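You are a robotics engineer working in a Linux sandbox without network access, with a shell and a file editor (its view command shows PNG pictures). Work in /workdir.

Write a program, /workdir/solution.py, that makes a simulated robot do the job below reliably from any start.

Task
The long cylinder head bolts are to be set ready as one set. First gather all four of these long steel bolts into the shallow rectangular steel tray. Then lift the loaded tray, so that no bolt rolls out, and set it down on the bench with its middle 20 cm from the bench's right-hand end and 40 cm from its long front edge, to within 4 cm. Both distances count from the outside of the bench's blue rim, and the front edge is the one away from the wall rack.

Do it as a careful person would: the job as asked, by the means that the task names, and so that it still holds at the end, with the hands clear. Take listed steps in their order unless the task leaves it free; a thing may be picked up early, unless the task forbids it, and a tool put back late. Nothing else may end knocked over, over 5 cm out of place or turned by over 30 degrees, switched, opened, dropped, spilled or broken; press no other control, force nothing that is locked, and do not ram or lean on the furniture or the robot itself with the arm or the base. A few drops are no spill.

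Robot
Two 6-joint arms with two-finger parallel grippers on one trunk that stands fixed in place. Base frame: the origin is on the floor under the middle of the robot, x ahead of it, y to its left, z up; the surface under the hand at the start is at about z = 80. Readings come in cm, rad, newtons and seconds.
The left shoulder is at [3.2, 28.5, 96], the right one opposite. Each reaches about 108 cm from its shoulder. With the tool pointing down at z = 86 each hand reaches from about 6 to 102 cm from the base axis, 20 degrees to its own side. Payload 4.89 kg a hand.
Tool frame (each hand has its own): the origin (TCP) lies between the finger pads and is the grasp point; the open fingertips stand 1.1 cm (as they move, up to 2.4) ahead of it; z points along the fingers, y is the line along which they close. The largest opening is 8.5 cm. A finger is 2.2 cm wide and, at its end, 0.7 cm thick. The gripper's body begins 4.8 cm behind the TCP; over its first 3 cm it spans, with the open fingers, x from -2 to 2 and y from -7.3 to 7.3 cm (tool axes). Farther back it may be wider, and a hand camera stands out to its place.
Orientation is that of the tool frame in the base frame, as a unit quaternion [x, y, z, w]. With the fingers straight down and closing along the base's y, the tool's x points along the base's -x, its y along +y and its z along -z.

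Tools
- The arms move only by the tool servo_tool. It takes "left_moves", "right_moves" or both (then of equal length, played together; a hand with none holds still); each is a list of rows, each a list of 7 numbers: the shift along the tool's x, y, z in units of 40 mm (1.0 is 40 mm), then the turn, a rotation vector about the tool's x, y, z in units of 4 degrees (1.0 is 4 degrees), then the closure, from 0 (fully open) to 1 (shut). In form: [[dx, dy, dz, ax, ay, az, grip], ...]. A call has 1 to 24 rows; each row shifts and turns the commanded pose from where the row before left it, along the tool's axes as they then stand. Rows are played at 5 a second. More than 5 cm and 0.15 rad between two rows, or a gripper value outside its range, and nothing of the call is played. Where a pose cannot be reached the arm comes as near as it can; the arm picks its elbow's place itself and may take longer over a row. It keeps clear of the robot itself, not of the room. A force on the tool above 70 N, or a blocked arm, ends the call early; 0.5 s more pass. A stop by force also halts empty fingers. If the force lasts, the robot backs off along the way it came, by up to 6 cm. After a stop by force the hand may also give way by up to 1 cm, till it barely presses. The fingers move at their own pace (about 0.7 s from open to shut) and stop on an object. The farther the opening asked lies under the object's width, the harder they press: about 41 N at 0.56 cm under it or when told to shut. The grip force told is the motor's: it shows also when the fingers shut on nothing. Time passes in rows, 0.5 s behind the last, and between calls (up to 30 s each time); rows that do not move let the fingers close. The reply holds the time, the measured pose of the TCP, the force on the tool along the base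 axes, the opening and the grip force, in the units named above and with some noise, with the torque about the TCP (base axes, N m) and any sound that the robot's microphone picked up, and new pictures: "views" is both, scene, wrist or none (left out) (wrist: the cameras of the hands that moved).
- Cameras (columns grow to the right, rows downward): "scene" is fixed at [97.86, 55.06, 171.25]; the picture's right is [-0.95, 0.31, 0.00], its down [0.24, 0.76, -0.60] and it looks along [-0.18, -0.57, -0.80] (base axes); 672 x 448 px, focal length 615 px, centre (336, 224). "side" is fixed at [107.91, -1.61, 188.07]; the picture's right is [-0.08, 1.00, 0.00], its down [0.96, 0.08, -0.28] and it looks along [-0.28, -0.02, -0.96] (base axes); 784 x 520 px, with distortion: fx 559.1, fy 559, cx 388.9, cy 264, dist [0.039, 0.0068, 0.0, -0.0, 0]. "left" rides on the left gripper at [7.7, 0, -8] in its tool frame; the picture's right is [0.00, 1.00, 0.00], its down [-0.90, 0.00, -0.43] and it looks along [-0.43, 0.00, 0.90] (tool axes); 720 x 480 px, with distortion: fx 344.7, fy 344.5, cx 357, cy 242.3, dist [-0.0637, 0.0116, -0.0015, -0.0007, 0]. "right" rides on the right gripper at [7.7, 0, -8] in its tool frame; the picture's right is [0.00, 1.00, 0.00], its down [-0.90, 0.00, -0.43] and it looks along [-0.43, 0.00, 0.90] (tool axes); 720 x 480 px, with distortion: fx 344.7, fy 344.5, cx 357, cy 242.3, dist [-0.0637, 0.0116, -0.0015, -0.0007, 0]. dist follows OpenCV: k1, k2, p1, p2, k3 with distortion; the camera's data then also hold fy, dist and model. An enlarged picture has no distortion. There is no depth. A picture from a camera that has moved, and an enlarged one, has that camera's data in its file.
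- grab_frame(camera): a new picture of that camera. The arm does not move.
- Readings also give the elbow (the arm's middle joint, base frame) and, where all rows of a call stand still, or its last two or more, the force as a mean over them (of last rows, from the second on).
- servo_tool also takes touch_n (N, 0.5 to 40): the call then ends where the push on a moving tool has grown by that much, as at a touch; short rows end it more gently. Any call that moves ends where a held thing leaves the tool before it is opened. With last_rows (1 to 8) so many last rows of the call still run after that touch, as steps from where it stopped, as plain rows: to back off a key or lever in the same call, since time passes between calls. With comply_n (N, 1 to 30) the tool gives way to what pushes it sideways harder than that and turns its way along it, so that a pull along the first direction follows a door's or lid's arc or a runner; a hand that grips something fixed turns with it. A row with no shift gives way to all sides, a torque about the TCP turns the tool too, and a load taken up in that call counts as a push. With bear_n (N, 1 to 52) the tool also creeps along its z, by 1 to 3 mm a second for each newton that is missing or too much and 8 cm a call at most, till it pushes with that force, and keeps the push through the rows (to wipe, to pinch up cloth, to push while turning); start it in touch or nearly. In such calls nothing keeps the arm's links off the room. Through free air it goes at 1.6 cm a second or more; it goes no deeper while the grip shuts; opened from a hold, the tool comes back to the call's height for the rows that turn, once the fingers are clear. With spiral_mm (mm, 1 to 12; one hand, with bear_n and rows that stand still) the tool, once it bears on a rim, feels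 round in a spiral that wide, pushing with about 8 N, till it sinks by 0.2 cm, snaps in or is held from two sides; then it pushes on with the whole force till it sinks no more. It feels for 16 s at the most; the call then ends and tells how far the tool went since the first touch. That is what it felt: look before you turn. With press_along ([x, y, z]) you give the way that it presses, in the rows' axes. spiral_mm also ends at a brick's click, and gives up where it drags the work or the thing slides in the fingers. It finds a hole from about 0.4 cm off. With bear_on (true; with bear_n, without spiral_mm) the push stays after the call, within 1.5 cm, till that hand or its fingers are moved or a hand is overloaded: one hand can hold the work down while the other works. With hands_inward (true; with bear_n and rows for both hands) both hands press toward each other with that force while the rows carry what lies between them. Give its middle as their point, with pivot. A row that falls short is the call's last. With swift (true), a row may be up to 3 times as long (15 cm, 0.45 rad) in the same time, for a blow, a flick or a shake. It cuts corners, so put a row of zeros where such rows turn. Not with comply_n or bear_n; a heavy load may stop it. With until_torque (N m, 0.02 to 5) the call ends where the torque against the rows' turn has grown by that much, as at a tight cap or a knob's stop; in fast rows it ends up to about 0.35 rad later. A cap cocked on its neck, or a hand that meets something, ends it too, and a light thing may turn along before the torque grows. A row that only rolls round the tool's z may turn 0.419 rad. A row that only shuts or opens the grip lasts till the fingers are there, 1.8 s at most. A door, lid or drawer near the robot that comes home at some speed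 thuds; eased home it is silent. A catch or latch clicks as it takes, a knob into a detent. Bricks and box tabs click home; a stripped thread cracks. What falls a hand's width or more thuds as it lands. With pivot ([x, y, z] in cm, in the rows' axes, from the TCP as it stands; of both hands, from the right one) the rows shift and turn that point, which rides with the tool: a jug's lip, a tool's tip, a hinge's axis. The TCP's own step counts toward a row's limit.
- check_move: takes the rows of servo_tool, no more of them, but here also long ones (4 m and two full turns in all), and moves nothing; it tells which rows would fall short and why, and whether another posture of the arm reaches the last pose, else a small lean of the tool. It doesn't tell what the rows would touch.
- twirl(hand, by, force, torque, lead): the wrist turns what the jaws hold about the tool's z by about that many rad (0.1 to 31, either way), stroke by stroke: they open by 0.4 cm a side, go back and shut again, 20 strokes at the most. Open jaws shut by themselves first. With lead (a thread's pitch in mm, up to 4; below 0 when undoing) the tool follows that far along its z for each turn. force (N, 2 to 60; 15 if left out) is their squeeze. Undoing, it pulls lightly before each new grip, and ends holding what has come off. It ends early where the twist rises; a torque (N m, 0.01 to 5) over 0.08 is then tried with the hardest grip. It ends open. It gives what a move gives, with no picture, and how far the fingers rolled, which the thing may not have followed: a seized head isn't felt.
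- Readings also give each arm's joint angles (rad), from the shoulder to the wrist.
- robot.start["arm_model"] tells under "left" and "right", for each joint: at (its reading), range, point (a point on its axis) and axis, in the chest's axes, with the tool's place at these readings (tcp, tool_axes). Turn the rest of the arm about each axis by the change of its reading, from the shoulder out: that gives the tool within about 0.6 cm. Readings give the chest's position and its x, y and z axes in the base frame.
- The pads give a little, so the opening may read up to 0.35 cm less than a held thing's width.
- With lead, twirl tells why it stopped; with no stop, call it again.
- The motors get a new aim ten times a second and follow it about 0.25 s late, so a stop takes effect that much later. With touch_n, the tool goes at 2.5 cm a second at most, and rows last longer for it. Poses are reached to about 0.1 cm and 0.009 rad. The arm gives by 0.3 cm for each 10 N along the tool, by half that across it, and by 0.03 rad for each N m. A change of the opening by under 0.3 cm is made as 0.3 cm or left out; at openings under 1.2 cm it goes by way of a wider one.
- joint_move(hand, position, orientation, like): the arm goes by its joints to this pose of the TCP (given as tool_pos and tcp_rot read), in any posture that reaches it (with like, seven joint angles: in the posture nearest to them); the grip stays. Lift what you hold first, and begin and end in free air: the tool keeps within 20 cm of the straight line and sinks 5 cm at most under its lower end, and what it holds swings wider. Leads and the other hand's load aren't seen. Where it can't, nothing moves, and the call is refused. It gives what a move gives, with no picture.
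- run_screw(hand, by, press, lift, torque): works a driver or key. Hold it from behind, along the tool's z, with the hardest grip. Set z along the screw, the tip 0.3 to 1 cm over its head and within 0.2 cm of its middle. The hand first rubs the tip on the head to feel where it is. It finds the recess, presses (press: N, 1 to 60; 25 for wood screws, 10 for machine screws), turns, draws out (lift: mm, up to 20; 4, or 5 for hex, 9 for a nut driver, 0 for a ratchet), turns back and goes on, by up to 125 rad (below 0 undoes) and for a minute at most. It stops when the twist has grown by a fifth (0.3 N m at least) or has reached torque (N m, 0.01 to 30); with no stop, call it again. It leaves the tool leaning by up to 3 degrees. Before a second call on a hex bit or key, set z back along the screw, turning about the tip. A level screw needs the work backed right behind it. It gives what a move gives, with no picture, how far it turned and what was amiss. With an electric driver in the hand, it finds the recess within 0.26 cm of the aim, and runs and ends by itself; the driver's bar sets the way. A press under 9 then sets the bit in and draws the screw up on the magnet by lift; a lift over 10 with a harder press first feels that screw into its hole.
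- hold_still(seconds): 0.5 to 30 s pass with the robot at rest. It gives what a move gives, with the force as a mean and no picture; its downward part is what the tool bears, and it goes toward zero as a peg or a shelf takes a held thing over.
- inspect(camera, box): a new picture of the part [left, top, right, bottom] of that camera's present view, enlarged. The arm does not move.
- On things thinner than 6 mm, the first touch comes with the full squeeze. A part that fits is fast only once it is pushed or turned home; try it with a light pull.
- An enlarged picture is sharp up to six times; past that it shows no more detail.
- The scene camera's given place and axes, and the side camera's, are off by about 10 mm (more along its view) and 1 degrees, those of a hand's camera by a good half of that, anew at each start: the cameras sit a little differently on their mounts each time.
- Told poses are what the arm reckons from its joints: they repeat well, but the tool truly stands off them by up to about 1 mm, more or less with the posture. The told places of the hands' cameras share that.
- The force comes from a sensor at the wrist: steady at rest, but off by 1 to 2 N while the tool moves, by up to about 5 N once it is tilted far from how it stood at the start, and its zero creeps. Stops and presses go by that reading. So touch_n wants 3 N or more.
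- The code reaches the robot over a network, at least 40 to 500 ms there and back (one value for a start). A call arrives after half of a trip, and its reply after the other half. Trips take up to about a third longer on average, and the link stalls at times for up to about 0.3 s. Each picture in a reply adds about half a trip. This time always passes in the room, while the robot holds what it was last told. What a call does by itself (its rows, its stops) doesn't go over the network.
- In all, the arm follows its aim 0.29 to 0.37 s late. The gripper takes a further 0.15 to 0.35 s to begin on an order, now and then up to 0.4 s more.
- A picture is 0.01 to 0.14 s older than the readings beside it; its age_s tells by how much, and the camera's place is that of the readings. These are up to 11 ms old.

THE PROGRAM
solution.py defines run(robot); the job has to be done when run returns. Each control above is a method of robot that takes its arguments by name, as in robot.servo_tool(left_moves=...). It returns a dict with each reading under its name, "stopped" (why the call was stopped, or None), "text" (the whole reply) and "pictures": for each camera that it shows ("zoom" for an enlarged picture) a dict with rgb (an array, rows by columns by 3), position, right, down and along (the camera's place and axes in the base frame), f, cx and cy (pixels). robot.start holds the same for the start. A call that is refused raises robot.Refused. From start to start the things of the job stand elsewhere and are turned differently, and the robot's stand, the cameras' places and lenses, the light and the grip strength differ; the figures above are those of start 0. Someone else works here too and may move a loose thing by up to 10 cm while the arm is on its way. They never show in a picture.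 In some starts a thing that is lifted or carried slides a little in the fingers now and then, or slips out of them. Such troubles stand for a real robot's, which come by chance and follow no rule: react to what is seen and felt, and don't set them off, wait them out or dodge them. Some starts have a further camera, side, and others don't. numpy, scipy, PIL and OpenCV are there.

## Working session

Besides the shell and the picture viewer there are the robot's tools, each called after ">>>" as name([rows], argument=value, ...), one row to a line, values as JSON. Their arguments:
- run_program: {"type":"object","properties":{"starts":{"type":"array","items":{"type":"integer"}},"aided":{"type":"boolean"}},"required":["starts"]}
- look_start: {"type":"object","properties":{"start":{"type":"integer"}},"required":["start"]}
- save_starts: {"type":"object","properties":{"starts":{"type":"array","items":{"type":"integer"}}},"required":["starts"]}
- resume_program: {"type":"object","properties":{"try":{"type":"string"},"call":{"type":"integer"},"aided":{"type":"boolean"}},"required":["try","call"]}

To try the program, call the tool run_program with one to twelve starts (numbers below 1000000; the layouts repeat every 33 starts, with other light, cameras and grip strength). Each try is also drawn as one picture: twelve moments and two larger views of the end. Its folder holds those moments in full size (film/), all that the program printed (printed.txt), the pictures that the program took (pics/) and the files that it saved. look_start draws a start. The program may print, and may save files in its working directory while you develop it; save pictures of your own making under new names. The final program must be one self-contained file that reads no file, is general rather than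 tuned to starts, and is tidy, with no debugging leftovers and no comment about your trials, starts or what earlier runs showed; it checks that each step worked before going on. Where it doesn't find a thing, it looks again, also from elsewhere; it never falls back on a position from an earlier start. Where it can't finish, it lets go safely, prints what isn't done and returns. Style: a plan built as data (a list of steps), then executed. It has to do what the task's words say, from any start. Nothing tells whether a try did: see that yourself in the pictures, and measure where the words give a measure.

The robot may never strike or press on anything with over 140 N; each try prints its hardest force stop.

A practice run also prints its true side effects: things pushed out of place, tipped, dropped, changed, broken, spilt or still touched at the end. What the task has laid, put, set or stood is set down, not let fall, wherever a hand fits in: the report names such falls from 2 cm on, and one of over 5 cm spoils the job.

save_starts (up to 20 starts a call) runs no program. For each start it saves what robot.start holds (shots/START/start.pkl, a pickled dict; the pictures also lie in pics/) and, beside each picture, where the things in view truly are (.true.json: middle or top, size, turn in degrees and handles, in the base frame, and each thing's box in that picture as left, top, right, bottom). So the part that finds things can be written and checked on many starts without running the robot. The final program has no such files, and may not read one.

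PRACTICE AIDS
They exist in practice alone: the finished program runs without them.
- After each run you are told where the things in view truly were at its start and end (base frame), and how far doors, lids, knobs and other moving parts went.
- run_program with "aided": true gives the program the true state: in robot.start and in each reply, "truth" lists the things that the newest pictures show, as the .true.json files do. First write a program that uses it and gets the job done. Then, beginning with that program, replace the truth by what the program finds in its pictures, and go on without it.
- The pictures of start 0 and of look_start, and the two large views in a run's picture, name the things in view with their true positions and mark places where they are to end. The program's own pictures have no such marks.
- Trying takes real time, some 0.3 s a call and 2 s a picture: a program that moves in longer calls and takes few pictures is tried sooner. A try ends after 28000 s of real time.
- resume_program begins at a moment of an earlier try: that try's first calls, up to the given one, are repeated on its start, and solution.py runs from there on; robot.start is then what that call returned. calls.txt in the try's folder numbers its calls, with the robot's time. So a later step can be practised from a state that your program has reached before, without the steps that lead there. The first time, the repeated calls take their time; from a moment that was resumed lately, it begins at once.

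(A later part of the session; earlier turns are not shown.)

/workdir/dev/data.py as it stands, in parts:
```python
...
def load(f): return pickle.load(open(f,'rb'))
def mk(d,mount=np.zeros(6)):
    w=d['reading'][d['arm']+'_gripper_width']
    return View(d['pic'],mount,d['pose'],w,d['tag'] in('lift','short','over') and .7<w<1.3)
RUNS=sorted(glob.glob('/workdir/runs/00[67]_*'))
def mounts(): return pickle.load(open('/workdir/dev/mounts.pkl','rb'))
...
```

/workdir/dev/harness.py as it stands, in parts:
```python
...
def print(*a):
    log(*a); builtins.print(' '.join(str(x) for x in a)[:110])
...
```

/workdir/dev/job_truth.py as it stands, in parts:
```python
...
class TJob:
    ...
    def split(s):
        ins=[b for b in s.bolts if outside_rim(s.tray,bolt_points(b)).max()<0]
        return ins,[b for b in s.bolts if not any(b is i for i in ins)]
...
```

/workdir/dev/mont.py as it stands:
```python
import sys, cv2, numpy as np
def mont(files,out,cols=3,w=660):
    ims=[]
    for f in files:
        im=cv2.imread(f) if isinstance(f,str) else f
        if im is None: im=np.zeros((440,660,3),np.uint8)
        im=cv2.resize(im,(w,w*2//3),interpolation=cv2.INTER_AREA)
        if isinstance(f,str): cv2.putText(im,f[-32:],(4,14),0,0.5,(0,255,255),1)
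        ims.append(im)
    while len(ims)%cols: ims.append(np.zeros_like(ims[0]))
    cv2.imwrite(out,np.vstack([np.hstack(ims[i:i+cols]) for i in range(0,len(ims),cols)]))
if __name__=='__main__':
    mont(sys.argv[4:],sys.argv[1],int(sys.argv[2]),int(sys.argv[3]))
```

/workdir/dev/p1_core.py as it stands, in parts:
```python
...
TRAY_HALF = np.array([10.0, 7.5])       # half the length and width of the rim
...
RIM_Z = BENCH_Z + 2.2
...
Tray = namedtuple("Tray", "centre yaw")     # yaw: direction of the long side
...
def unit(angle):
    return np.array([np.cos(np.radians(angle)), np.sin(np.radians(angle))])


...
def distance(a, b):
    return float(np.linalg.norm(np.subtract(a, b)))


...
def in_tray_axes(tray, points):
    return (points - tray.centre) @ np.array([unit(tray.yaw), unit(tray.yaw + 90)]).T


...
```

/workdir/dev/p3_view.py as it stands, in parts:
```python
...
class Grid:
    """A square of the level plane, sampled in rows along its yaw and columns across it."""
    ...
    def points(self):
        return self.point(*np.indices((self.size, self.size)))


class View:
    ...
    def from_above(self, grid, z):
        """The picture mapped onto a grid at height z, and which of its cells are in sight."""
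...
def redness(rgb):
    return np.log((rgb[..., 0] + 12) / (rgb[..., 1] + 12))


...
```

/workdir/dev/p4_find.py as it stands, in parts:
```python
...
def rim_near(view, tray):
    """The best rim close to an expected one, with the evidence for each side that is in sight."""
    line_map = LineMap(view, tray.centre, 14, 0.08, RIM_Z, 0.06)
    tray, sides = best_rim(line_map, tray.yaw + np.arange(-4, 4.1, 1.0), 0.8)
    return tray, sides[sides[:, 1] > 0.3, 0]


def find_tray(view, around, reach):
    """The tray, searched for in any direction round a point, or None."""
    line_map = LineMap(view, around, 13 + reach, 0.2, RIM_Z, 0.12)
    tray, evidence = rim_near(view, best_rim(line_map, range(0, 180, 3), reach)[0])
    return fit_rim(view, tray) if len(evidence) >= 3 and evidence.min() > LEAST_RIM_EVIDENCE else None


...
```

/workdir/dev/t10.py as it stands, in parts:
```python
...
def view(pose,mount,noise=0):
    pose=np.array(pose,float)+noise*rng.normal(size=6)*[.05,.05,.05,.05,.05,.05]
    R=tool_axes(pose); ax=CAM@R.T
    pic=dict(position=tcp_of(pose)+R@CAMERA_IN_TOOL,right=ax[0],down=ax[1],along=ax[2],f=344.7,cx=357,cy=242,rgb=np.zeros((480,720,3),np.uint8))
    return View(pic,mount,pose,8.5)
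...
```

View /workdir/dev/m1.png

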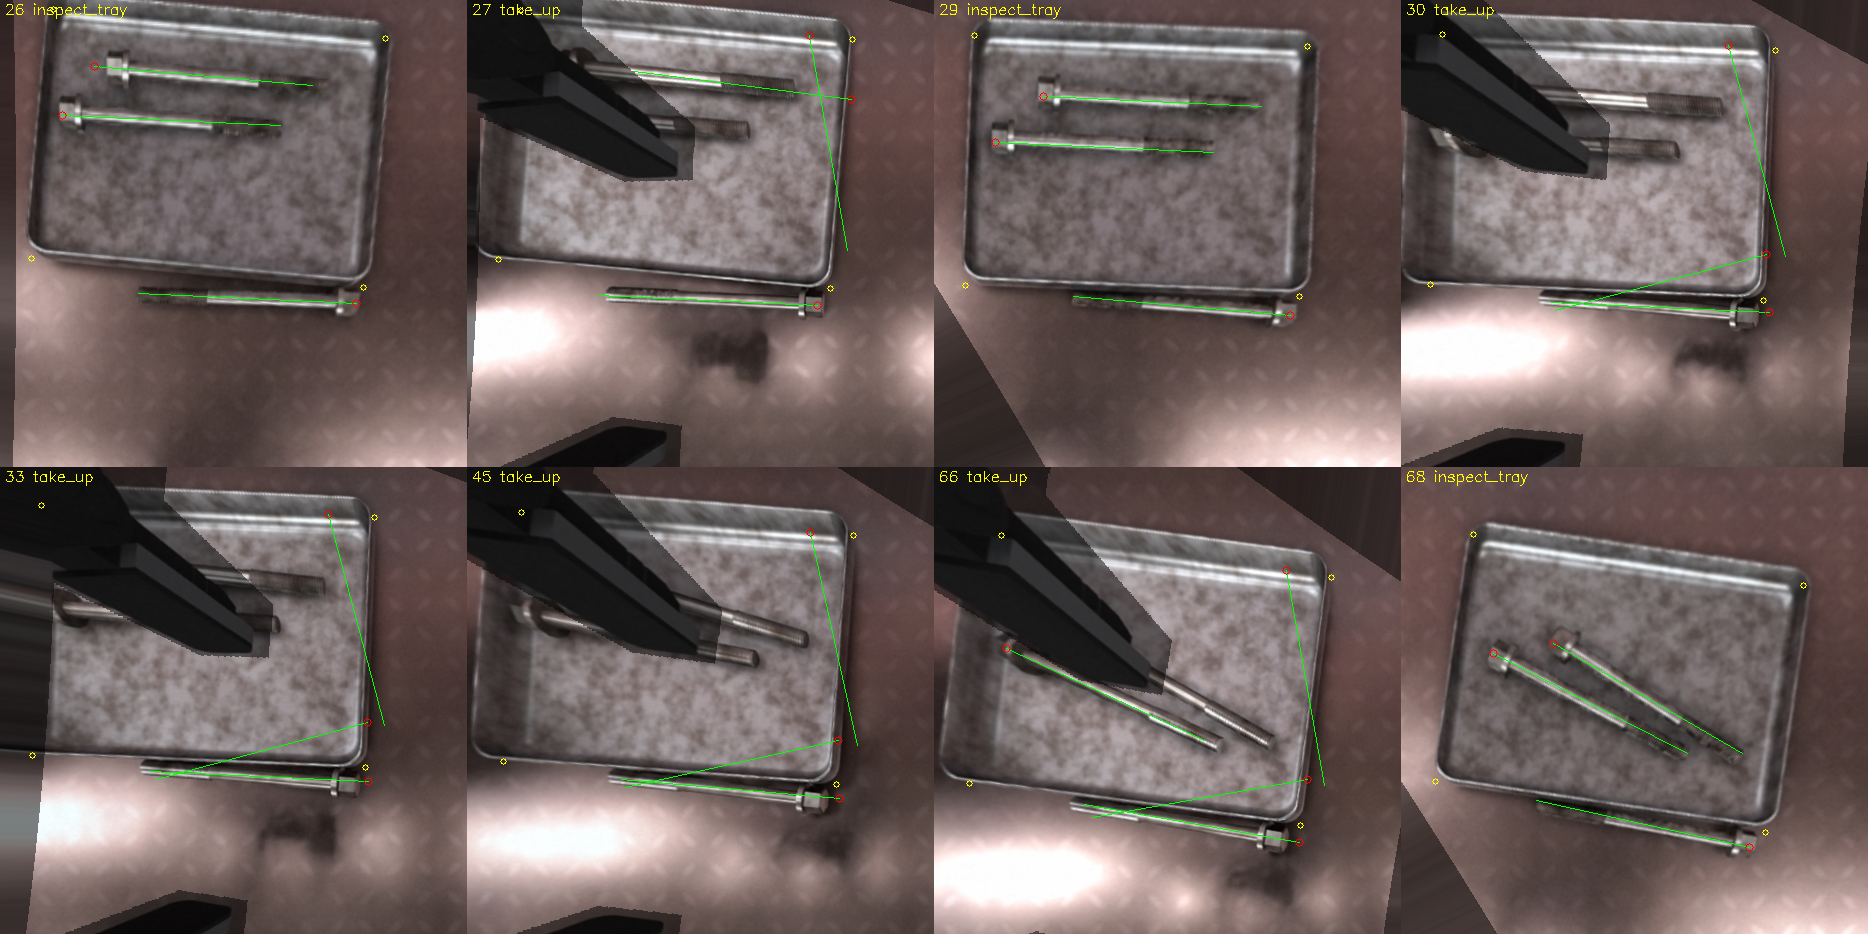

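```bash
cd /workdir; f(){ cut -c1-185 runs/010_start$1/log.txt | grep -v 'calibrate\|measure'; }; echo 19; f 19 | sed -n '3,9p'; echo 9; f 9 | grep -B7 -A12 'out of reach' | grep -v 'move\|take_up\|confirm'; echo 2; f 2 | tail -52 | grep -v 'move\|take_up\|confirm'
```

```text
19
  24.2 survey 0
  29.8   look 12 survey left [ 74.65   4.22 111.56  -0.08  -1.14  -7.69]
  29.8    -> tray [95.88  3.83] 90.0 (78.5,-11.1,0) (78.5,-21.1,-2) (79.0,-1.0,0) (78.5,8.8,0) stowed 0 cpu 6.3
  29.8 INJECT real drag [95.88  3.83] -> [95.16 11.83]
  44.0   move [('left', array([ 0.06, -0.01,  1.71]), 2.2)] stopped in row 5 (left hand): the force on the tool changed by as much as was asked; the c
  44.0 Setback in 'find the tray and the bolts': a finger met something on its way down
  45.6 survey 1
9
 204.2 INJECT tray belief [97.17  5.82] -> [95.2  12.98]
 218.9   look 25 inspect_tray left [ 88.05  10.58 101.84 -86.02  -6.45  18.5 ]
 218.9    -> tray [97.15  5.89] 94.0 (93.6,5.1,-88i) (102.9,5.5,90i) (98.4,11.4,-90) (78.6,-21.0,-2) stowed 3 cpu 3.0
 218.9 fetch_tray 0
 218.9    -> tray [97.15  5.89] 94.0 (93.6,5.1,-88i) (102.9,5.5,90i) (98.4,11.4,-90) (78.6,-21.0,-2) stowed 3 cpu 0.1
 218.9 Setback in 'bring the tray within reach': a thing lies out of reach
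 218.9 survey 0
 225.4   look 26 survey left [ 74.66   4.24 111.59   0.06  -1.08  -7.65]
 234.4   look 27 inspect_tray left [ 90.35   5.32 102.08 -59.98   5.59  15.52]
 234.4    -> tray [97.19  5.84] 94.0 (93.6,5.2,-88i) (102.8,6.2,90i) (98.3,11.8,-92) (78.6,-21.0,-2) stowed 3 cpu 7.5
 234.4 fetch_tray 1
 251.7    -> tray [97.19  5.84] 94.0 (93.6,5.2,-88i) (102.8,6.2,90i) (98.3,11.8,-92) (78.6,-21.0,-2) stowed 3 cpu 0.1
 251.7 survey 0
 254.4   look 28 survey left [ 74.67   4.25 111.59  -0.01  -1.11  -7.69]
 261.5   look 29 inspect_tray left [ 88.25   5.36 102.09 -60.03   5.66  15.36]
 261.5    -> tray [95.07  5.8 ] 94.0 (91.5,5.3,-88i) (101.0,5.8,92i) (96.2,11.6,-92) (78.5,-21.0,-2) stowed 3 cpu 7.9
 261.5 fetch_tray 2
2
 405.9 carry_tray 0
 419.8    -> tray [93.43 10.26] 80.0 (93.1,11.3,82i) (94.9,6.6,80i) (88.8,12.3,80i) (97.7,9.3,80i) stowed 4 cpu 0.2
 422.3 survey 0
 433.1   look 44 survey left [ 74.66   4.25 111.59  -0.08  -1.03  -7.69]
 440.0   look 45 inspect_tray left [ 89.92  12.24 102.44 -60.04   0.71  13.53]
 440.0    -> tray [95.08 14.04] 80.0 (96.8,10.3,80i) (90.5,15.6,80i) (94.8,15.1,82i) (99.5,13.9,80i) stowed 4 cpu 7.2
 440.0 INJECT tray belief [95.08 14.04] -> [92.72  5.91]
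 440.0 carry_tray 1
 455.3    -> tray [92.72  5.91] 80.0 (94.5,2.2,80i) (88.2,7.5,80i) (92.5,6.9,82i) (97.1,5.8,80i) stowed 4 cpu 0.1
 455.3 Setback in 'carry the tray to its place': a finger met something on its way down
 456.9 survey 0
 467.7   look 46 survey left [ 74.64   4.16 111.56   0.02  -1.07  -7.58]
 474.9   look 47 inspect_tray left [ 89.9   12.19 102.42 -59.95   0.77  13.59]
 474.9    -> tray [95.13 14.03] 80.0 (96.9,10.2,80) (90.4,15.5,80i) (94.7,13.6,80i) (99.4,12.9,80i) stowed 4 cpu 6.8
 474.9 fetch_tray 0
 474.9    -> tray [95.13 14.03] 80.0 (96.9,10.2,80) (90.4,15.5,80i) (94.7,13.6,80i) (99.4,12.9,80i) stowed 4 cpu 0.1
 474.9 Setback in 'bring the tray within reach': a thing lies out of reach
 474.9 survey 0
 480.2   look 48 survey left [ 74.66   4.21 111.57   0.02  -1.07  -7.58]
 488.5   look 49 inspect_tray left [ 89.91  12.19 102.42 -59.98   0.78  13.48]
 488.5    -> tray [95.08 14.04] 80.0 (96.8,10.2,80) (94.8,15.1,82i) (90.5,15.6,80i) (99.5,12.9,80i) stowed 4 cpu 7.0
 488.5 fetch_tray 1
 488.5    -> tray [95.08 14.04] 80.0 (96.8,10.2,80) (94.8,15.1,82i) (90.5,15.6,80i) (99.5,12.9,80i) stowed 4 cpu 0.1
 488.5 Setback in 'bring the tray within reach': a thing lies out of reach
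 488.5 survey 0
 494.2   look 50 survey left [ 74.67   4.22 111.58  -0.01  -1.14  -7.62]
 501.4   look 51 inspect_tray left [ 89.93  12.23 102.42 -60.04   0.66  13.54]
 501.4    -> tray [95.13 14.  ] 80.0 (94.7,13.7,80i) (96.9,10.1,80) (90.5,15.6,80i) (99.4,12.9,80i) stowed 4 cpu 7.7
 501.4 fetch_tray 2
 517.5    -> tray [95.13 14.  ] 80.0 (94.7,13.7,80i) (96.9,10.1,80) (90.5,15.6,80i) (99.4,12.9,80i) stowed 4 cpu 0.1
 517.5 survey 0
 520.6   look 52 survey left [ 74.68   4.2  111.57   0.06  -1.08  -7.65]
 528.3   look 53 inspect_tray left [ 88.03  12.09 102.45 -59.92   0.76  13.38]
 528.3    -> tray [93.15 13.89] 81.0 (92.9,14.8,82i) (94.9,10.0,80) (97.5,12.7,80i) (88.5,15.4,80i) stowed 4 cpu 8.6
 528.3 fetch_tray 3
 544.7    -> tray [93.15 13.89] 81.0 (92.9,14.8,82i) (94.9,10.0,80) (97.5,12.7,80i) (88.5,15.4,80i) stowed 4 cpu 0.1
 544.7 survey 0
 547.1   look 54 survey left [ 74.66   4.23 111.59  -0.04  -1.14  -7.65]
 554.5   look 55 inspect_tray left [ 85.88  12.19 102.45 -59.9    0.94  13.33]
 554.5    -> tray [91.06 13.9 ] 81.0 (90.7,14.8,82i) (92.8,10.2,80i) (86.4,15.4,80i) (95.4,12.8,80i) stowed 4 cpu 8.1
 554.5 carry_tray 2
 588.7   look 57 inspect_tray right [ 86.07 -14.55 102.8    0.09   4.87   6.89]
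 588.7    -> tray [ 88.6  -11.69] 96.0 (83.8,-11.4,95i) (91.4,-14.8,95i) (88.3,-12.0,98i) (93.1,-11.7,95i) stowed 4 cpu 2.9
 588.7 Done: the loaded tray stands 0.2 cm from its place.
```

```bash
cd /workdir; f(){ cut -c1-165 runs/010_start$1/log.txt | grep -v 'calibrate\|measure'; }; f 20 | grep -v 'move\|take_up\|confirm' | sed -n '24,200p' | awk '/look/{printf "%s%s ", $3, substr($4,1,1); next} {print}' | head -60
```

```text
 163.5    -> tray [97.62  2.12] 90.0 (74.0,-1.0,0) (103.5,1.7,88i) (73.4,-11.0,0) (73.5,-21.0,-2) stowed 1 cpu 16.6
 163.5 load_bolt 1
 171.0 INJECT grip offset [ 1.88 -0.91]
26i  196.7    -> tray [97.6   2.06] 90.0 (100.8,3.9,-92i) (103.5,1.8,88i) (73.4,-11.0,0) (73.5,-21.0,-2) stowed 2 cpu 2.9
 196.7 load_bolt 0
 212.8 INJECT tray belief [97.6   2.06] -> [95.64  4.52]
28i  228.6    -> tray [97.57  2.11] 90.0 (96.2,4.6,-90i) (100.8,4.0,-92i) (103.5,2.2,88i) (73.5,-21.0,-2) stowed 3 cpu 2.6
 228.6 load_bolt 0
31i  260.5    -> tray [97.57  2.13] 90.0 (96.2,4.6,-90i) (93.8,2.1,-90i) (100.8,4.0,-92i) (103.5,2.2,88i) stowed 4 cpu 3.1
 260.5 INJECT tray belief [97.57  2.13] -> [92.47  2.15]
 260.5 carry_tray 0
33i  301.1    -> tray [ 94.17 -21.59] 90.0 (99.3,-19.7,-90i) (98.0,-17.6,88) (95.2,-21.1,-95i) stowed 4 cpu 2.0
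 301.1 survey 0
34s 35i 36s 37i 38s 39i 40s 41i 42s 43i 44s 45i  395.9    -> tray [ 94.21 -21.59] 90.8 (99.3,-19.7,-90i) (97.8,-19.0,-92i) (95.1,-21.0,-95i) stowed 4 cpu 33.8
 395.9 INJECT tray belief [ 94.21 -21.59] -> [ 96.77 -15.65]
 395.9 carry_tray 1
 411.6    -> tray [ 96.77 -15.65] 90.8 (101.9,-13.8,-90i) (100.4,-13.1,-92i) (97.7,-15.1,-95i) stowed 4 cpu 0.1
 411.6 Setback in 'carry the tray to its place': a finger met something on its way down
 413.2 survey 0
46s 47i 48s 49i 50s 51i 52s 53i 54s 55i 56s 57i  511.4    -> tray [ 94.2 -21.6] 90.0 (99.3,-19.7,-90i) (97.8,-19.1,-92i) (95.1,-21.0,-95i) (43.0,10.4,-90) stowed 4 cpu 37.5
 511.4 load_bolt 0
 520.8    -> tray [ 94.2 -21.6] 90.0 (99.3,-19.7,-90i) (97.8,-19.1,-92i) (95.1,-21.0,-95i) (43.0,10.4,-90) stowed 4 cpu 0.7
 520.8 Setback in 'lay bolt 4 in the tray': a bolt is not where it was
 520.8 survey 0
59s 60i 61s 62i 63s 64i 65s 66i 67s 68i 69s 70i  619.0    -> tray [ 94.22 -21.56] 90.0 (99.1,-19.2,-88i) (97.8,-19.8,-90i) (95.1,-21.0,-95i) (43.0,10.4,-90) stowed 4 cpu 44.6
 619.0 load_bolt 1
 628.4    -> tray [ 94.22 -21.56] 90.0 (99.1,-19.2,-88i) (97.8,-19.8,-90i) (95.1,-21.0,-95i) (43.0,10.4,-90) stowed 4 cpu 0.7
 628.4 Setback in 'lay bolt 4 in the tray': a bolt is not where it was
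 628.4 survey 0
72s 73i 74s 75i 76s 77i 78s 79i 80s 81i 82s 83i  722.3    -> tray [ 94.22 -21.57] 90.0 (99.1,-19.2,-88i) (95.1,-21.0,-95i) stowed 4 cpu 41.1
 722.3 carry_tray 2
85i  760.4    -> tray [ 88.95 -21.67] 90.8 (93.9,-19.3,-90i) (92.6,-17.8,90) (89.9,-21.2,-95i) stowed 4 cpu 2.2
 760.4 survey 0
86s 87i 88s 89i 90s 91i 92s 93i 94s 95i 96s 97i  853.2    -> tray [ 88.95 -21.66] 90.8 (93.9,-19.3,-90i) (92.6,-19.2,-92i) (89.9,-21.1,-95i) (42.9,10.4,-90) stowed 4 cpu 40.3
 853.2 load_bolt 0
 862.1    -> tray [ 88.95 -21.66] 90.8 (93.9,-19.3,-90i) (92.6,-19.2,-92i) (89.9,-21.1,-95i) (42.9,10.4,-90) stowed 4 cpu 0.6
 862.1 Setback in 'lay bolt 4 in the tray': a bolt is not where it was
 862.1 survey 0
99s 100i 101s 102i 103s 104i 105s 106i 107s 108i 109s 110i  960.3    -> tray [ 88.97 -21.65] 90.8 (93.9,-19.3,-88i) (89.9,-21.1,-95i) (92.6,-19.9,-90i) stowed 4 cpu 44.5
 960.3 Done: the loaded tray stands 0.2 cm from its place.
```

```bash
cd /workdir/dev; cat > t23.py <<'E'
from data import *
import collections
from multiprocessing import Pool
cv2.setNumThreads(1)
M=mounts()
def tint_steps(view,tray):
    g=Grid(tray.centre,13,0.15,tray.yaw); rgb,ok=view.from_above(g,RIM_Z); t=redness(rgb); loc=in_tray_axes(tray,g.points()); out=[]
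    for axis,way in product((0,1),(1,-1)):
        d=way*loc[...,axis]-TRAY_HALF[axis]; m=ok&(np.abs(loc[...,1-axis])<TRAY_HALF[1-axis]-1.2)
        a,b=m&(d>.4)&(d<1.6),m&(d<-.4)&(d>-1.6)
        if min(a.sum(),b.sum())>200: out.append(np.median(t[a])-np.median(t[b]))
    return np.array(out)
def one(f):
    d=load(f); run=os.path.dirname(f); rng=np.random.default_rng(len(f)+int(f.split('/v')[1][:2]))
    v=mk(d,M[run,d['arm']]); tr=Tray(np.array(d['tray']['centre'][:2]),d['tray']['yaw'])
    t=find_tray(v,tr.centre,11); e=None if t is None else distance(t.centre,tr.centre)
    res=[]
    for k in range(8):
        h=Tray(tr.centre+rng.uniform(2,6)*unit(tr.yaw+45*k),tr.yaw); ev=rim_near(v,h)[1]
        res.append((k%4,len(ev),ev.min(initial=1),tint_steps(v,h).min(initial=1)))
    return d['tag'],e,tint_steps(v,tr).min(initial=1),res
fs=[f for run in RUNS for f in sorted(glob.glob(run+'/v*.pkl')) if f[:-4].split('_')[-1] in('short','wall')]
with Pool(2) as p: R=p.map(one,fs)
for tag in('short','wall'):
    r=[x for x in R if x[0]==tag]
    print(tag,len(r),'found',sum(x[1] is not None for x in r),'err',np.sort([x[1] for x in r if x[1] is not None])[-5:].round(2),'true tint',np.sort([x[2] for x in r])[:6].round(2))
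    H=np.array([(*h,x[1] is not None) for x in r for h in x[3]])
    print('  near test catches',(H[:,2]<.25).mean().round(2),'+wide',((H[:,2]<.25)|(H[:,4]>0)).mean().round(2),'tint<.03',(H[:,3]<.03).mean().round(2),'near|tint',((H[:,2]<.25)|(H[:,3]<.03)).mean().round(2))
E
timeout 550 python3 t23.py
```

```text
short 61 found 53 err [0.24 0.24 0.25 0.25 0.28] true tint [-0.06 -0.05  0.    0.    0.01  0.06]
  near test catches 0.82 +wide 0.95 tint<.03 0.83 near|tint 0.85
wall 34 found 14 err [0.18 0.18 0.22 0.25 2.17] true tint [0.06 0.06 0.06 0.07 0.07 0.07]
  near test catches 0.73 +wide 0.84 tint<.03 0.99 near|tint 0.99
```

```bash
cd /workdir/dev; cat build.sh; wc -l p*.py; cat p1_core.py p2_plan.py
```

```text
#!/bin/bash
cd /workdir/dev
cat p1_core.py p2_plan.py p3_view.py p4_find.py p5_job.py "$@" > ../solution.py
python3 -c "import ast;ast.parse(open('../solution.py').read())"; wc -l ../solution.py
  243 p1_core.py
  165 p2_plan.py
  159 p3_view.py
  194 p4_find.py
  375 p5_job.py
 1136 total
"""Gather the four cylinder head bolts into the steel tray and carry it to its place.

The hand cameras find the bench's corner, the tray and the bolts. One hand at a time
lays the bolts side by side along the tray; then both hands take the tray by two
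opposite walls and carry it level. Lengths are in cm and angles in degrees.
"""
from collections import namedtuple
from functools import partial
from itertools import combinations, dropwhile, product

import cv2
import numpy as np
from scipy.optimize import least_squares
from scipy.spatial.transform import Rotation

# The job and its things
BENCH_Z = 80.0
FROM_END, FROM_FRONT = 20.0, 40.0
BOLT_COUNT = 4
BOLT_LENGTH = 13.1
BOLT_Z = BENCH_Z + 0.9                  # the height at which a lying bolt is seen
TRAY_HALF = np.array([10.0, 7.5])       # half the length and width of the rim
WALL_INSET = 0.25                       # from the rim's outside to the middle of the wall
RIM_Z = BENCH_Z + 2.2
FLOOR_Z = BENCH_Z + 0.3

# The hands
SIDE = {"left": 1, "right": -1}
FULL_OPENING = 8.5
PINCH = 1.85                            # the pinch point lies this far ahead of the TCP
TIP = 0.52                              # and the shut fingertips this far ahead of that
FINGER_HALF_WIDTH, FINGER_THICKNESS = 1.1, 0.7
CAMERA_IN_TOOL = np.array([7.7, 0.0, -8.0])
BOLT_LIFT = 3.3                         # a carried bolt's head just clears the rim
HOVER_Z = BENCH_Z + 8.0
TRAY_LIFT = 4.0

Tray = namedtuple("Tray", "centre yaw")     # yaw: direction of the long side
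Bolt = namedtuple("Bolt", "centre yaw")     # yaw: direction from the tip to the head


class Setback(Exception):
    """A step did not work out; it may be tried again after another look."""


# ---------------------------------------------------------------- geometry
# A pose is [x, y, z, yaw, pitch, roll] of the pinch point. At zero angles the fingers
# point down and the camera trails behind them. Yaw is the heading, pitch leans the
# fingertips toward the heading and roll leans them about it.

FINGERS_DOWN = np.diag([-1.0, 1.0, -1.0])


def unit(angle):
    return np.array([np.cos(np.radians(angle)), np.sin(np.radians(angle))])


def bearing(vector):
    return np.degrees(np.arctan2(vector[1], vector[0]))


def wrap(angle, period=360.0):
    return (angle + period / 2) % period - period / 2


def distance(a, b):
    return float(np.linalg.norm(np.subtract(a, b)))


def tool_axes(pose):
    yaw, pitch, roll = pose[3:]
    return Rotation.from_euler("ZXY", [yaw, roll, -pitch], degrees=True).as_matrix() @ FINGERS_DOWN


def tcp_of(pose):
    return pose[:3] - PINCH * tool_axes(pose)[:, 2]


def at_height(pose, z):
    return np.array([pose[0], pose[1], z, *pose[3:]])


def raised(pose, rise):
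    return at_height(pose, pose[2] + rise)


def pose_over(point, floor, angles, opening):
    """The pose over a point at which the fingers' lowest corner just clears the floor."""
    pose = np.array([*point, 0.0, *angles])
    dip = np.abs(tool_axes(pose)[2]) @ [FINGER_HALF_WIDTH, opening / 2 + FINGER_THICKNESS, TIP]
    return at_height(pose, floor + 0.2 + dip)


def bolt_points(bolt):
    return bolt.centre + np.outer(np.linspace(-0.5, 0.5, 27) * BOLT_LENGTH, unit(bolt.yaw))


def in_tray_axes(tray, points):
    return (points - tray.centre) @ np.array([unit(tray.yaw), unit(tray.yaw + 90)]).T


def outside_rim(tray, points):
    """How far each point lies outside the tray's rim (negative inside)."""
    over = np.abs(in_tray_axes(tray, points)) - TRAY_HALF
    return np.linalg.norm(np.maximum(over, 0), axis=-1) + np.minimum(over.max(axis=-1), 0)


def moved_along(point, tray, centre, turn):
    """Where a point of the tray ends when the tray is turned and taken to a new centre."""
    offset = point - tray.centre
    return centre + np.linalg.norm(offset) * unit(bearing(offset) + turn)


def lies_inside(tray, bolt):
    return outside_rim(tray, bolt_points(bolt)).max() < 0


def gap_to_bolts(points, bolts):
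    """The least distance from the points to the axis of any of the bolts."""
    gaps = [np.linalg.norm(points[:, None] - bolt_points(b), axis=-1).min() for b in bolts]
    return min(gaps, default=np.inf)


# ---------------------------------------------------------------- arms

class Arm:
    """One arm's reach and its commanded state."""

    def __init__(self, start, name):
        self.name = name
        model, chest = start["arm_model"][name], np.array(start["chest position"])
        points, axes = np.array(model["point"]) + chest, np.array(model["axis"])

        def in_plane(vector):
            return np.linalg.norm(vector - (vector @ axes[1]) * axes[1])

        wrist = points[6] + axes[6] * ((points[5] - points[6]) @ axes[6])
        self.base = points[0]
        self.span = in_plane(points[3] - points[1]) + in_plane(points[4] - points[3])
        self.wrist_link = in_plane(wrist - points[4])
        self.wrist_offset = (wrist - self.base) @ axes[1]
        self.hand_length = distance(model["tcp"] + chest, wrist) + PINCH
        self.pose = self.measured(start, 0.0)
        self.opening = FULL_OPENING

    def measured(self, reply, near_yaw):
        axes = Rotation.from_quat(reply[self.name + "_tcp_rot"]).as_matrix()
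        yaw, roll, pitch = Rotation.from_matrix(axes @ FINGERS_DOWN).as_euler("ZXY", degrees=True)
        pinch = reply[self.name + "_tool_pos"] + PINCH * axes[:, 2]
        return np.array([*pinch, near_yaw + wrap(yaw - near_yaw), -pitch, roll])

    def posture(self, pose):
        """The reach that the arm has to spare at a pose, and its last joint's angle."""
        x_axis, _, z_axis = tool_axes(pose).T
        wrist = pose[:3] - self.hand_length * z_axis - self.base
        swing = bearing(wrist) - np.degrees(np.arcsin(self.wrist_offset / np.hypot(*wrist[:2])))
        normal = np.array([*unit(swing + 90), 0.0])
        link = np.cross(z_axis, normal)
        link /= np.linalg.norm(link)
        stretch = wrist - self.wrist_link * link - self.wrist_offset * normal
        twist = bearing([-x_axis @ link, np.cross(link, x_axis) @ z_axis])
        return self.span - np.linalg.norm(stretch), pose[3] + wrap(twist - pose[3])

    def reaches(self, *poses):
        return all(spare > 1.0 and abs(twist) < 170 for spare, twist in map(self.posture, poses))

    def drawn_in(self, pose):
        """The pose, moved level toward the shoulder if it is out of reach."""
        inward = -unit(bearing(pose[:3] - self.base))
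        shortfall = max(0.0, 0.6 - self.posture(pose)[0])
        return pose + np.array([*(1.15 * shortfall * inward), 0, 0, 0, 0])

    def rows(self, poses):
        """The servo rows that lead from the commanded pose through the poses."""
        closure = float(np.clip(1 - self.opening / FULL_OPENING, 0, 1))
        rows, last = [], self.pose
        for pose in poses:
            back = tool_axes(last).T
            shift = back @ (tcp_of(pose) - tcp_of(last))
            turn = Rotation.from_matrix(back @ tool_axes(pose)).as_rotvec(degrees=True)
            rows.append([*(shift / 4).tolist(), *(turn / 4).tolist(), closure])
            last = pose
        return rows


class Body:
    """Moves the arms through the robot's servo tool."""

    MOST_ROWS = 24

    def __init__(self, robot):
        self.robot = robot
        self.reply = robot.start
        self.arms = {name: Arm(robot.start, name) for name in SIDE}

    def width(self, arm):
        return self.reply[arm.name + "_gripper_width"]

    def move(self, targets, step=4.0, turn=6.0, eased=False, loaded=False, still=1, **options):
        """Move the arms together in straight lines; returns why they stopped, or None."""
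        count = 1
        for arm, target in targets.items():
            change = target - arm.pose
            needed = max(np.linalg.norm(change[:3]) / step, np.linalg.norm(change[3:]) / turn)
            count = max(count, int(np.ceil(needed * (1.5 if eased else 1.0))))
        shares = np.arange(1, count + 1) / count
        if eased:
            shares = shares ** 2 * (3 - 2 * shares)
        shares = [*shares, *[1.0] * still]
        paths = {arm: [arm.drawn_in(arm.pose + share * (target - arm.pose)) for share in shares]
                 for arm, target in targets.items()}
        for first in range(0, len(shares), self.MOST_ROWS):
            parts = {arm: path[first:first + self.MOST_ROWS] for arm, path in paths.items()}
            moves = {arm.name + "_moves": arm.rows(part) for arm, part in parts.items()}
            self.reply = self.robot.servo_tool(views="none", **moves, **options)
            for arm, part in parts.items():
                self.follow(arm, part, loaded)
            if self.reply["stopped"]:
                return self.reply["stopped"]
        return None

    def follow(self, arm, path, loaded):
        """Keep the idea of the commanded pose in step with the readings."""
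        nearest = min(path, key=lambda p: distance(p, arm.measured(self.reply, p[3])))
        measured = arm.measured(self.reply, nearest[3])
        if self.reply["stopped"] or distance(measured[:3], path[-1][:3]) > 1.0:
            arm.pose = measured
        else:
            arm.pose = path[-1] + (0.0 if loaded else 0.3) * (measured - path[-1])

    def go(self, targets, **options):
        """A move that has to arrive."""
        stopped = self.move(targets, **options)
        if stopped:
            raise Setback(stopped)
        for arm, target in targets.items():
            if distance(arm.pose[:3], arm.drawn_in(target)[:3]) > 1.0:
                raise Setback(f"the {arm.name} arm fell short")

    def set_opening(self, arms, opening):
        for arm in arms:
            arm.opening = opening
        self.move({arm: arm.pose for arm in arms}, loaded=True, still=3)


# ---------------------------------------------------------------- choosing poses

PITCHES = sorted(range(-45, 36, 5), key=abs)        # further forward, the camera would touch
MOST_ROLL = 35
RELEASE_OPENING = 1.8
WALL_OPENING = 2.2
LANE_LIMIT = 4.2


def headings(yaw):
    """The tool headings that lie along a line of this direction."""
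    return [wrap(yaw, 180) + half_turn for half_turn in (0, -180, 180)]


def park_pose(arm):
    y = 30.0 if arm.name == "left" else -45.0
    return np.array([52.0, y, BENCH_Z + 24, 0.0, 0.0, 0.0])


def viewing_pose(arm, point, reach, yaw):
    """The least leaning pose that shows a point mid-picture, clear of the fingers."""
    outward = bearing(point - arm.base[:2]) - yaw
    for lean in range(0, 55, 5):
        forward, sideways = lean * unit(outward)
        pose = np.array([0, 0, 0, yaw, forward - 14, sideways])
        axes = tool_axes(pose)
        camera = [*point, BENCH_Z] - reach * axes @ [-np.sin(0.25), 0, np.cos(0.25)]
        pose[:3] = camera + axes @ ([0, 0, PINCH] - CAMERA_IN_TOOL)
        if arm.reaches(pose):
            break
    return arm.drawn_in(pose)


def lane_point(arm, tray, offset):
    """The middle of a lane along the tray; positive offsets lie away from the arm."""
    across = unit(tray.yaw + 90)
    return tray.centre + offset * np.sign(across @ (tray.centre - arm.base[:2])) * across


def laying_poses(arm, tray, middle, pitch, ahead):
    """The poses that lay a bolt, whose middle is this far ahead of the fingers, in a lane."""
    for yaw in headings(tray.yaw):
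        away = np.sign(unit(yaw + 90) @ (middle - arm.base[:2]))
        for roll in range(0, MOST_ROLL + 1, 5):
            pose = pose_over(middle - ahead * unit(yaw), FLOOR_Z, (yaw, pitch, away * roll), RELEASE_OPENING)
            if arm.reaches(pose, raised(pose, BOLT_LIFT)):
                yield pose
                break


def awkwardness(pick, laying):
    return abs(pick[4]) + 1.5 * abs(laying[5]) + abs(laying[3] - pick[3]) / 4 + abs(pick[3]) / 10


def plan_laying(pick, tray, middle):
    """The easiest pose that lays the bolt of this pick in a lane, or None."""
    poses = laying_poses(pick.arm, tray, middle, pick.pose[4], pick.ahead)
    return min(poses, key=lambda pose: awkwardness(pick.pose, pose), default=None)


def reaches_lane(arm, tray, offset):
    middle = lane_point(arm, tray, offset)
    return any(True for pitch in (0, 20, -20) for _ in laying_poses(arm, tray, middle, pitch, 0))


def free_lane(arm, tray, loaded):
    """The middle of the next lane, far ones first, with room for the bolts to come."""
    offsets = list(dropwhile(lambda offset: not reaches_lane(arm, tray, offset),
                             np.arange(LANE_LIMIT, -LANE_LIMIT - 0.01, -0.2)))
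    gaps = [gap_to_bolts(bolt_points(Bolt(lane_point(arm, tray, o), tray.yaw)), loaded) for o in offsets]
    for spacing in np.arange(2.6, 1.5, -0.2):
        lanes = []
        for offset, gap in zip(offsets, gaps):
            if gap > spacing - 0.01 and (not lanes or lanes[-1] - offset > spacing - 0.01):
                lanes.append(offset)
        if len(lanes) >= max(1, BOLT_COUNT - len(loaded)):
            return lane_point(arm, tray, lanes[0])
    return lane_point(arm, tray, offsets[np.argmax(gaps)]) if offsets else None


Pick = namedtuple("Pick", "arm pose opening ahead room")


def finger_room(point, yaw, opening, tray, bolts):
    """The room left by open fingers at a point, to the tray's rim and to bolts."""
    reach = opening / 2 + FINGER_THICKNESS
    spots = np.array([point + a * unit(yaw) + b * unit(yaw + 90)
                      for a in (-FINGER_HALF_WIDTH, 0, FINGER_HALF_WIDTH)
                      for b in np.linspace(-reach, reach, 9)])
    to_rim = np.abs(outside_rim(tray, spots) + WALL_INSET).min() - 0.3 if tray else np.inf
    return min(to_rim, gap_to_bolts(spots, bolts) - 0.7)


def plan_pick(arms, bolt, tray, others, loaded):
    """The most upright grasp of a bolt from which the same hand can lay it in the tray."""
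    grips = [(bolt.centre + along * unit(bolt.yaw), opening)
             for along in (0.4, -0.6, 1.4, -1.6, 2.4, -2.6, 3.4, -3.6) for opening in (4.6, 3.2, 2.2)]
    rooms = [min(0.4, finger_room(point, bolt.yaw, opening, tray, others)) for point, opening in grips]
    point, opening = grips[np.argmax(rooms)]
    floor = FLOOR_Z if outside_rim(tray, point) < 0 else BENCH_Z
    options = []
    for arm in arms:
        lane = free_lane(arm, tray, loaded)
        for yaw in headings(bolt.yaw) if lane is not None else []:
            ahead = (bolt.centre - point) @ unit(yaw)
            for pitch in (0, 10, -10, 20, -20, 25, -30, -45):
                pick = Pick(arm, pose_over(point, floor, (yaw, pitch, 0), opening), opening, ahead, max(rooms))
                if not arm.reaches(pick.pose, at_height(pick.pose, HOVER_Z)):
                    continue
                laying = plan_laying(pick, tray, lane)
                if laying is not None:
                    options.append((awkwardness(pick.pose, laying) + 20 * (arm.name == "right"), pick))
    return min(options, key=lambda option: option[0])[1] if options else None


def carried(pose, tray, goal, turn):
    """Where a hand that holds the tray ends when the tray is turned and taken to the goal."""
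    return np.array([*moved_along(pose[:2], tray, goal, turn), pose[2], pose[3] + turn, *pose[4:]])


def wall_hold(arm, point, wall_yaw, tray, goal, turn):
    """The most upright hold on a wall that the arm can keep all the way to the goal."""
    for pitch in PITCHES:
        for yaw in headings(wall_yaw):
            pose = pose_over(point, FLOOR_Z, (yaw, pitch, 0), WALL_OPENING)
            end = carried(pose, tray, goal, turn)
            if arm.reaches(pose, end, raised(pose, TRAY_LIFT), raised(end, TRAY_LIFT)):
                return pose
    return None


def plan_carries(arms, tray, loaded, goal):
    """Ways to carry the tray by two opposite walls, best first, as (holds, turn)."""
    options = []
    for quarter, half in zip((0, 90), TRAY_HALF - WALL_INSET):
        leftward = (tray.yaw + quarter) % 180
        if abs(leftward - 90) > 60:
            continue
        for stagger in (0, -2.5, 2.5):
            to_left_hold = half * unit(leftward) + stagger * unit(leftward - 90)
            points = {arm: tray.centre + SIDE[arm.name] * to_left_hold for arm in arms}
            room = min(finger_room(p, leftward - 90, WALL_OPENING, None, loaded) for p in points.values())
            for turn in (0, -15, 15, -30, 30):
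                holds = {arm: wall_hold(arm, p, leftward - 90, tray, goal, turn) for arm, p in points.items()}
                if all(hold is not None for hold in holds.values()):
                    cost = (sum(abs(hold[4]) for hold in holds.values()) + 1.5 * abs(turn)
                            + 4 * abs(stagger) + quarter / 3 + 100 * max(0, 0.3 - room))
                    options.append((cost, holds, turn))
    return [option[1:] for option in sorted(options, key=lambda option: option[0])]


def plan_fetch(arms, tray, bolts, spot):
    """The most upright one-handed hold from which the tray slides to a spot, as (arm, pose)."""
    options = []
    for axis, way, along in product((0, 1), (1, -1), (0, -4.5, 4.5)):
        outward = tray.yaw + 90 * axis
        point = tray.centre + way * (TRAY_HALF[axis] - WALL_INSET) * unit(outward) + along * unit(outward + 90)
        room = finger_room(point, outward + 90, WALL_OPENING, None, bolts)
        for arm in arms:
            hold = wall_hold(arm, point, outward + 90, tray, spot, 0)
            if hold is not None:
                options.append((abs(hold[4]) + 2 * abs(along) + 100 * max(0, 0.3 - room), arm, hold))
    return min(options, key=lambda option: option[0])[1:] if options else None
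```

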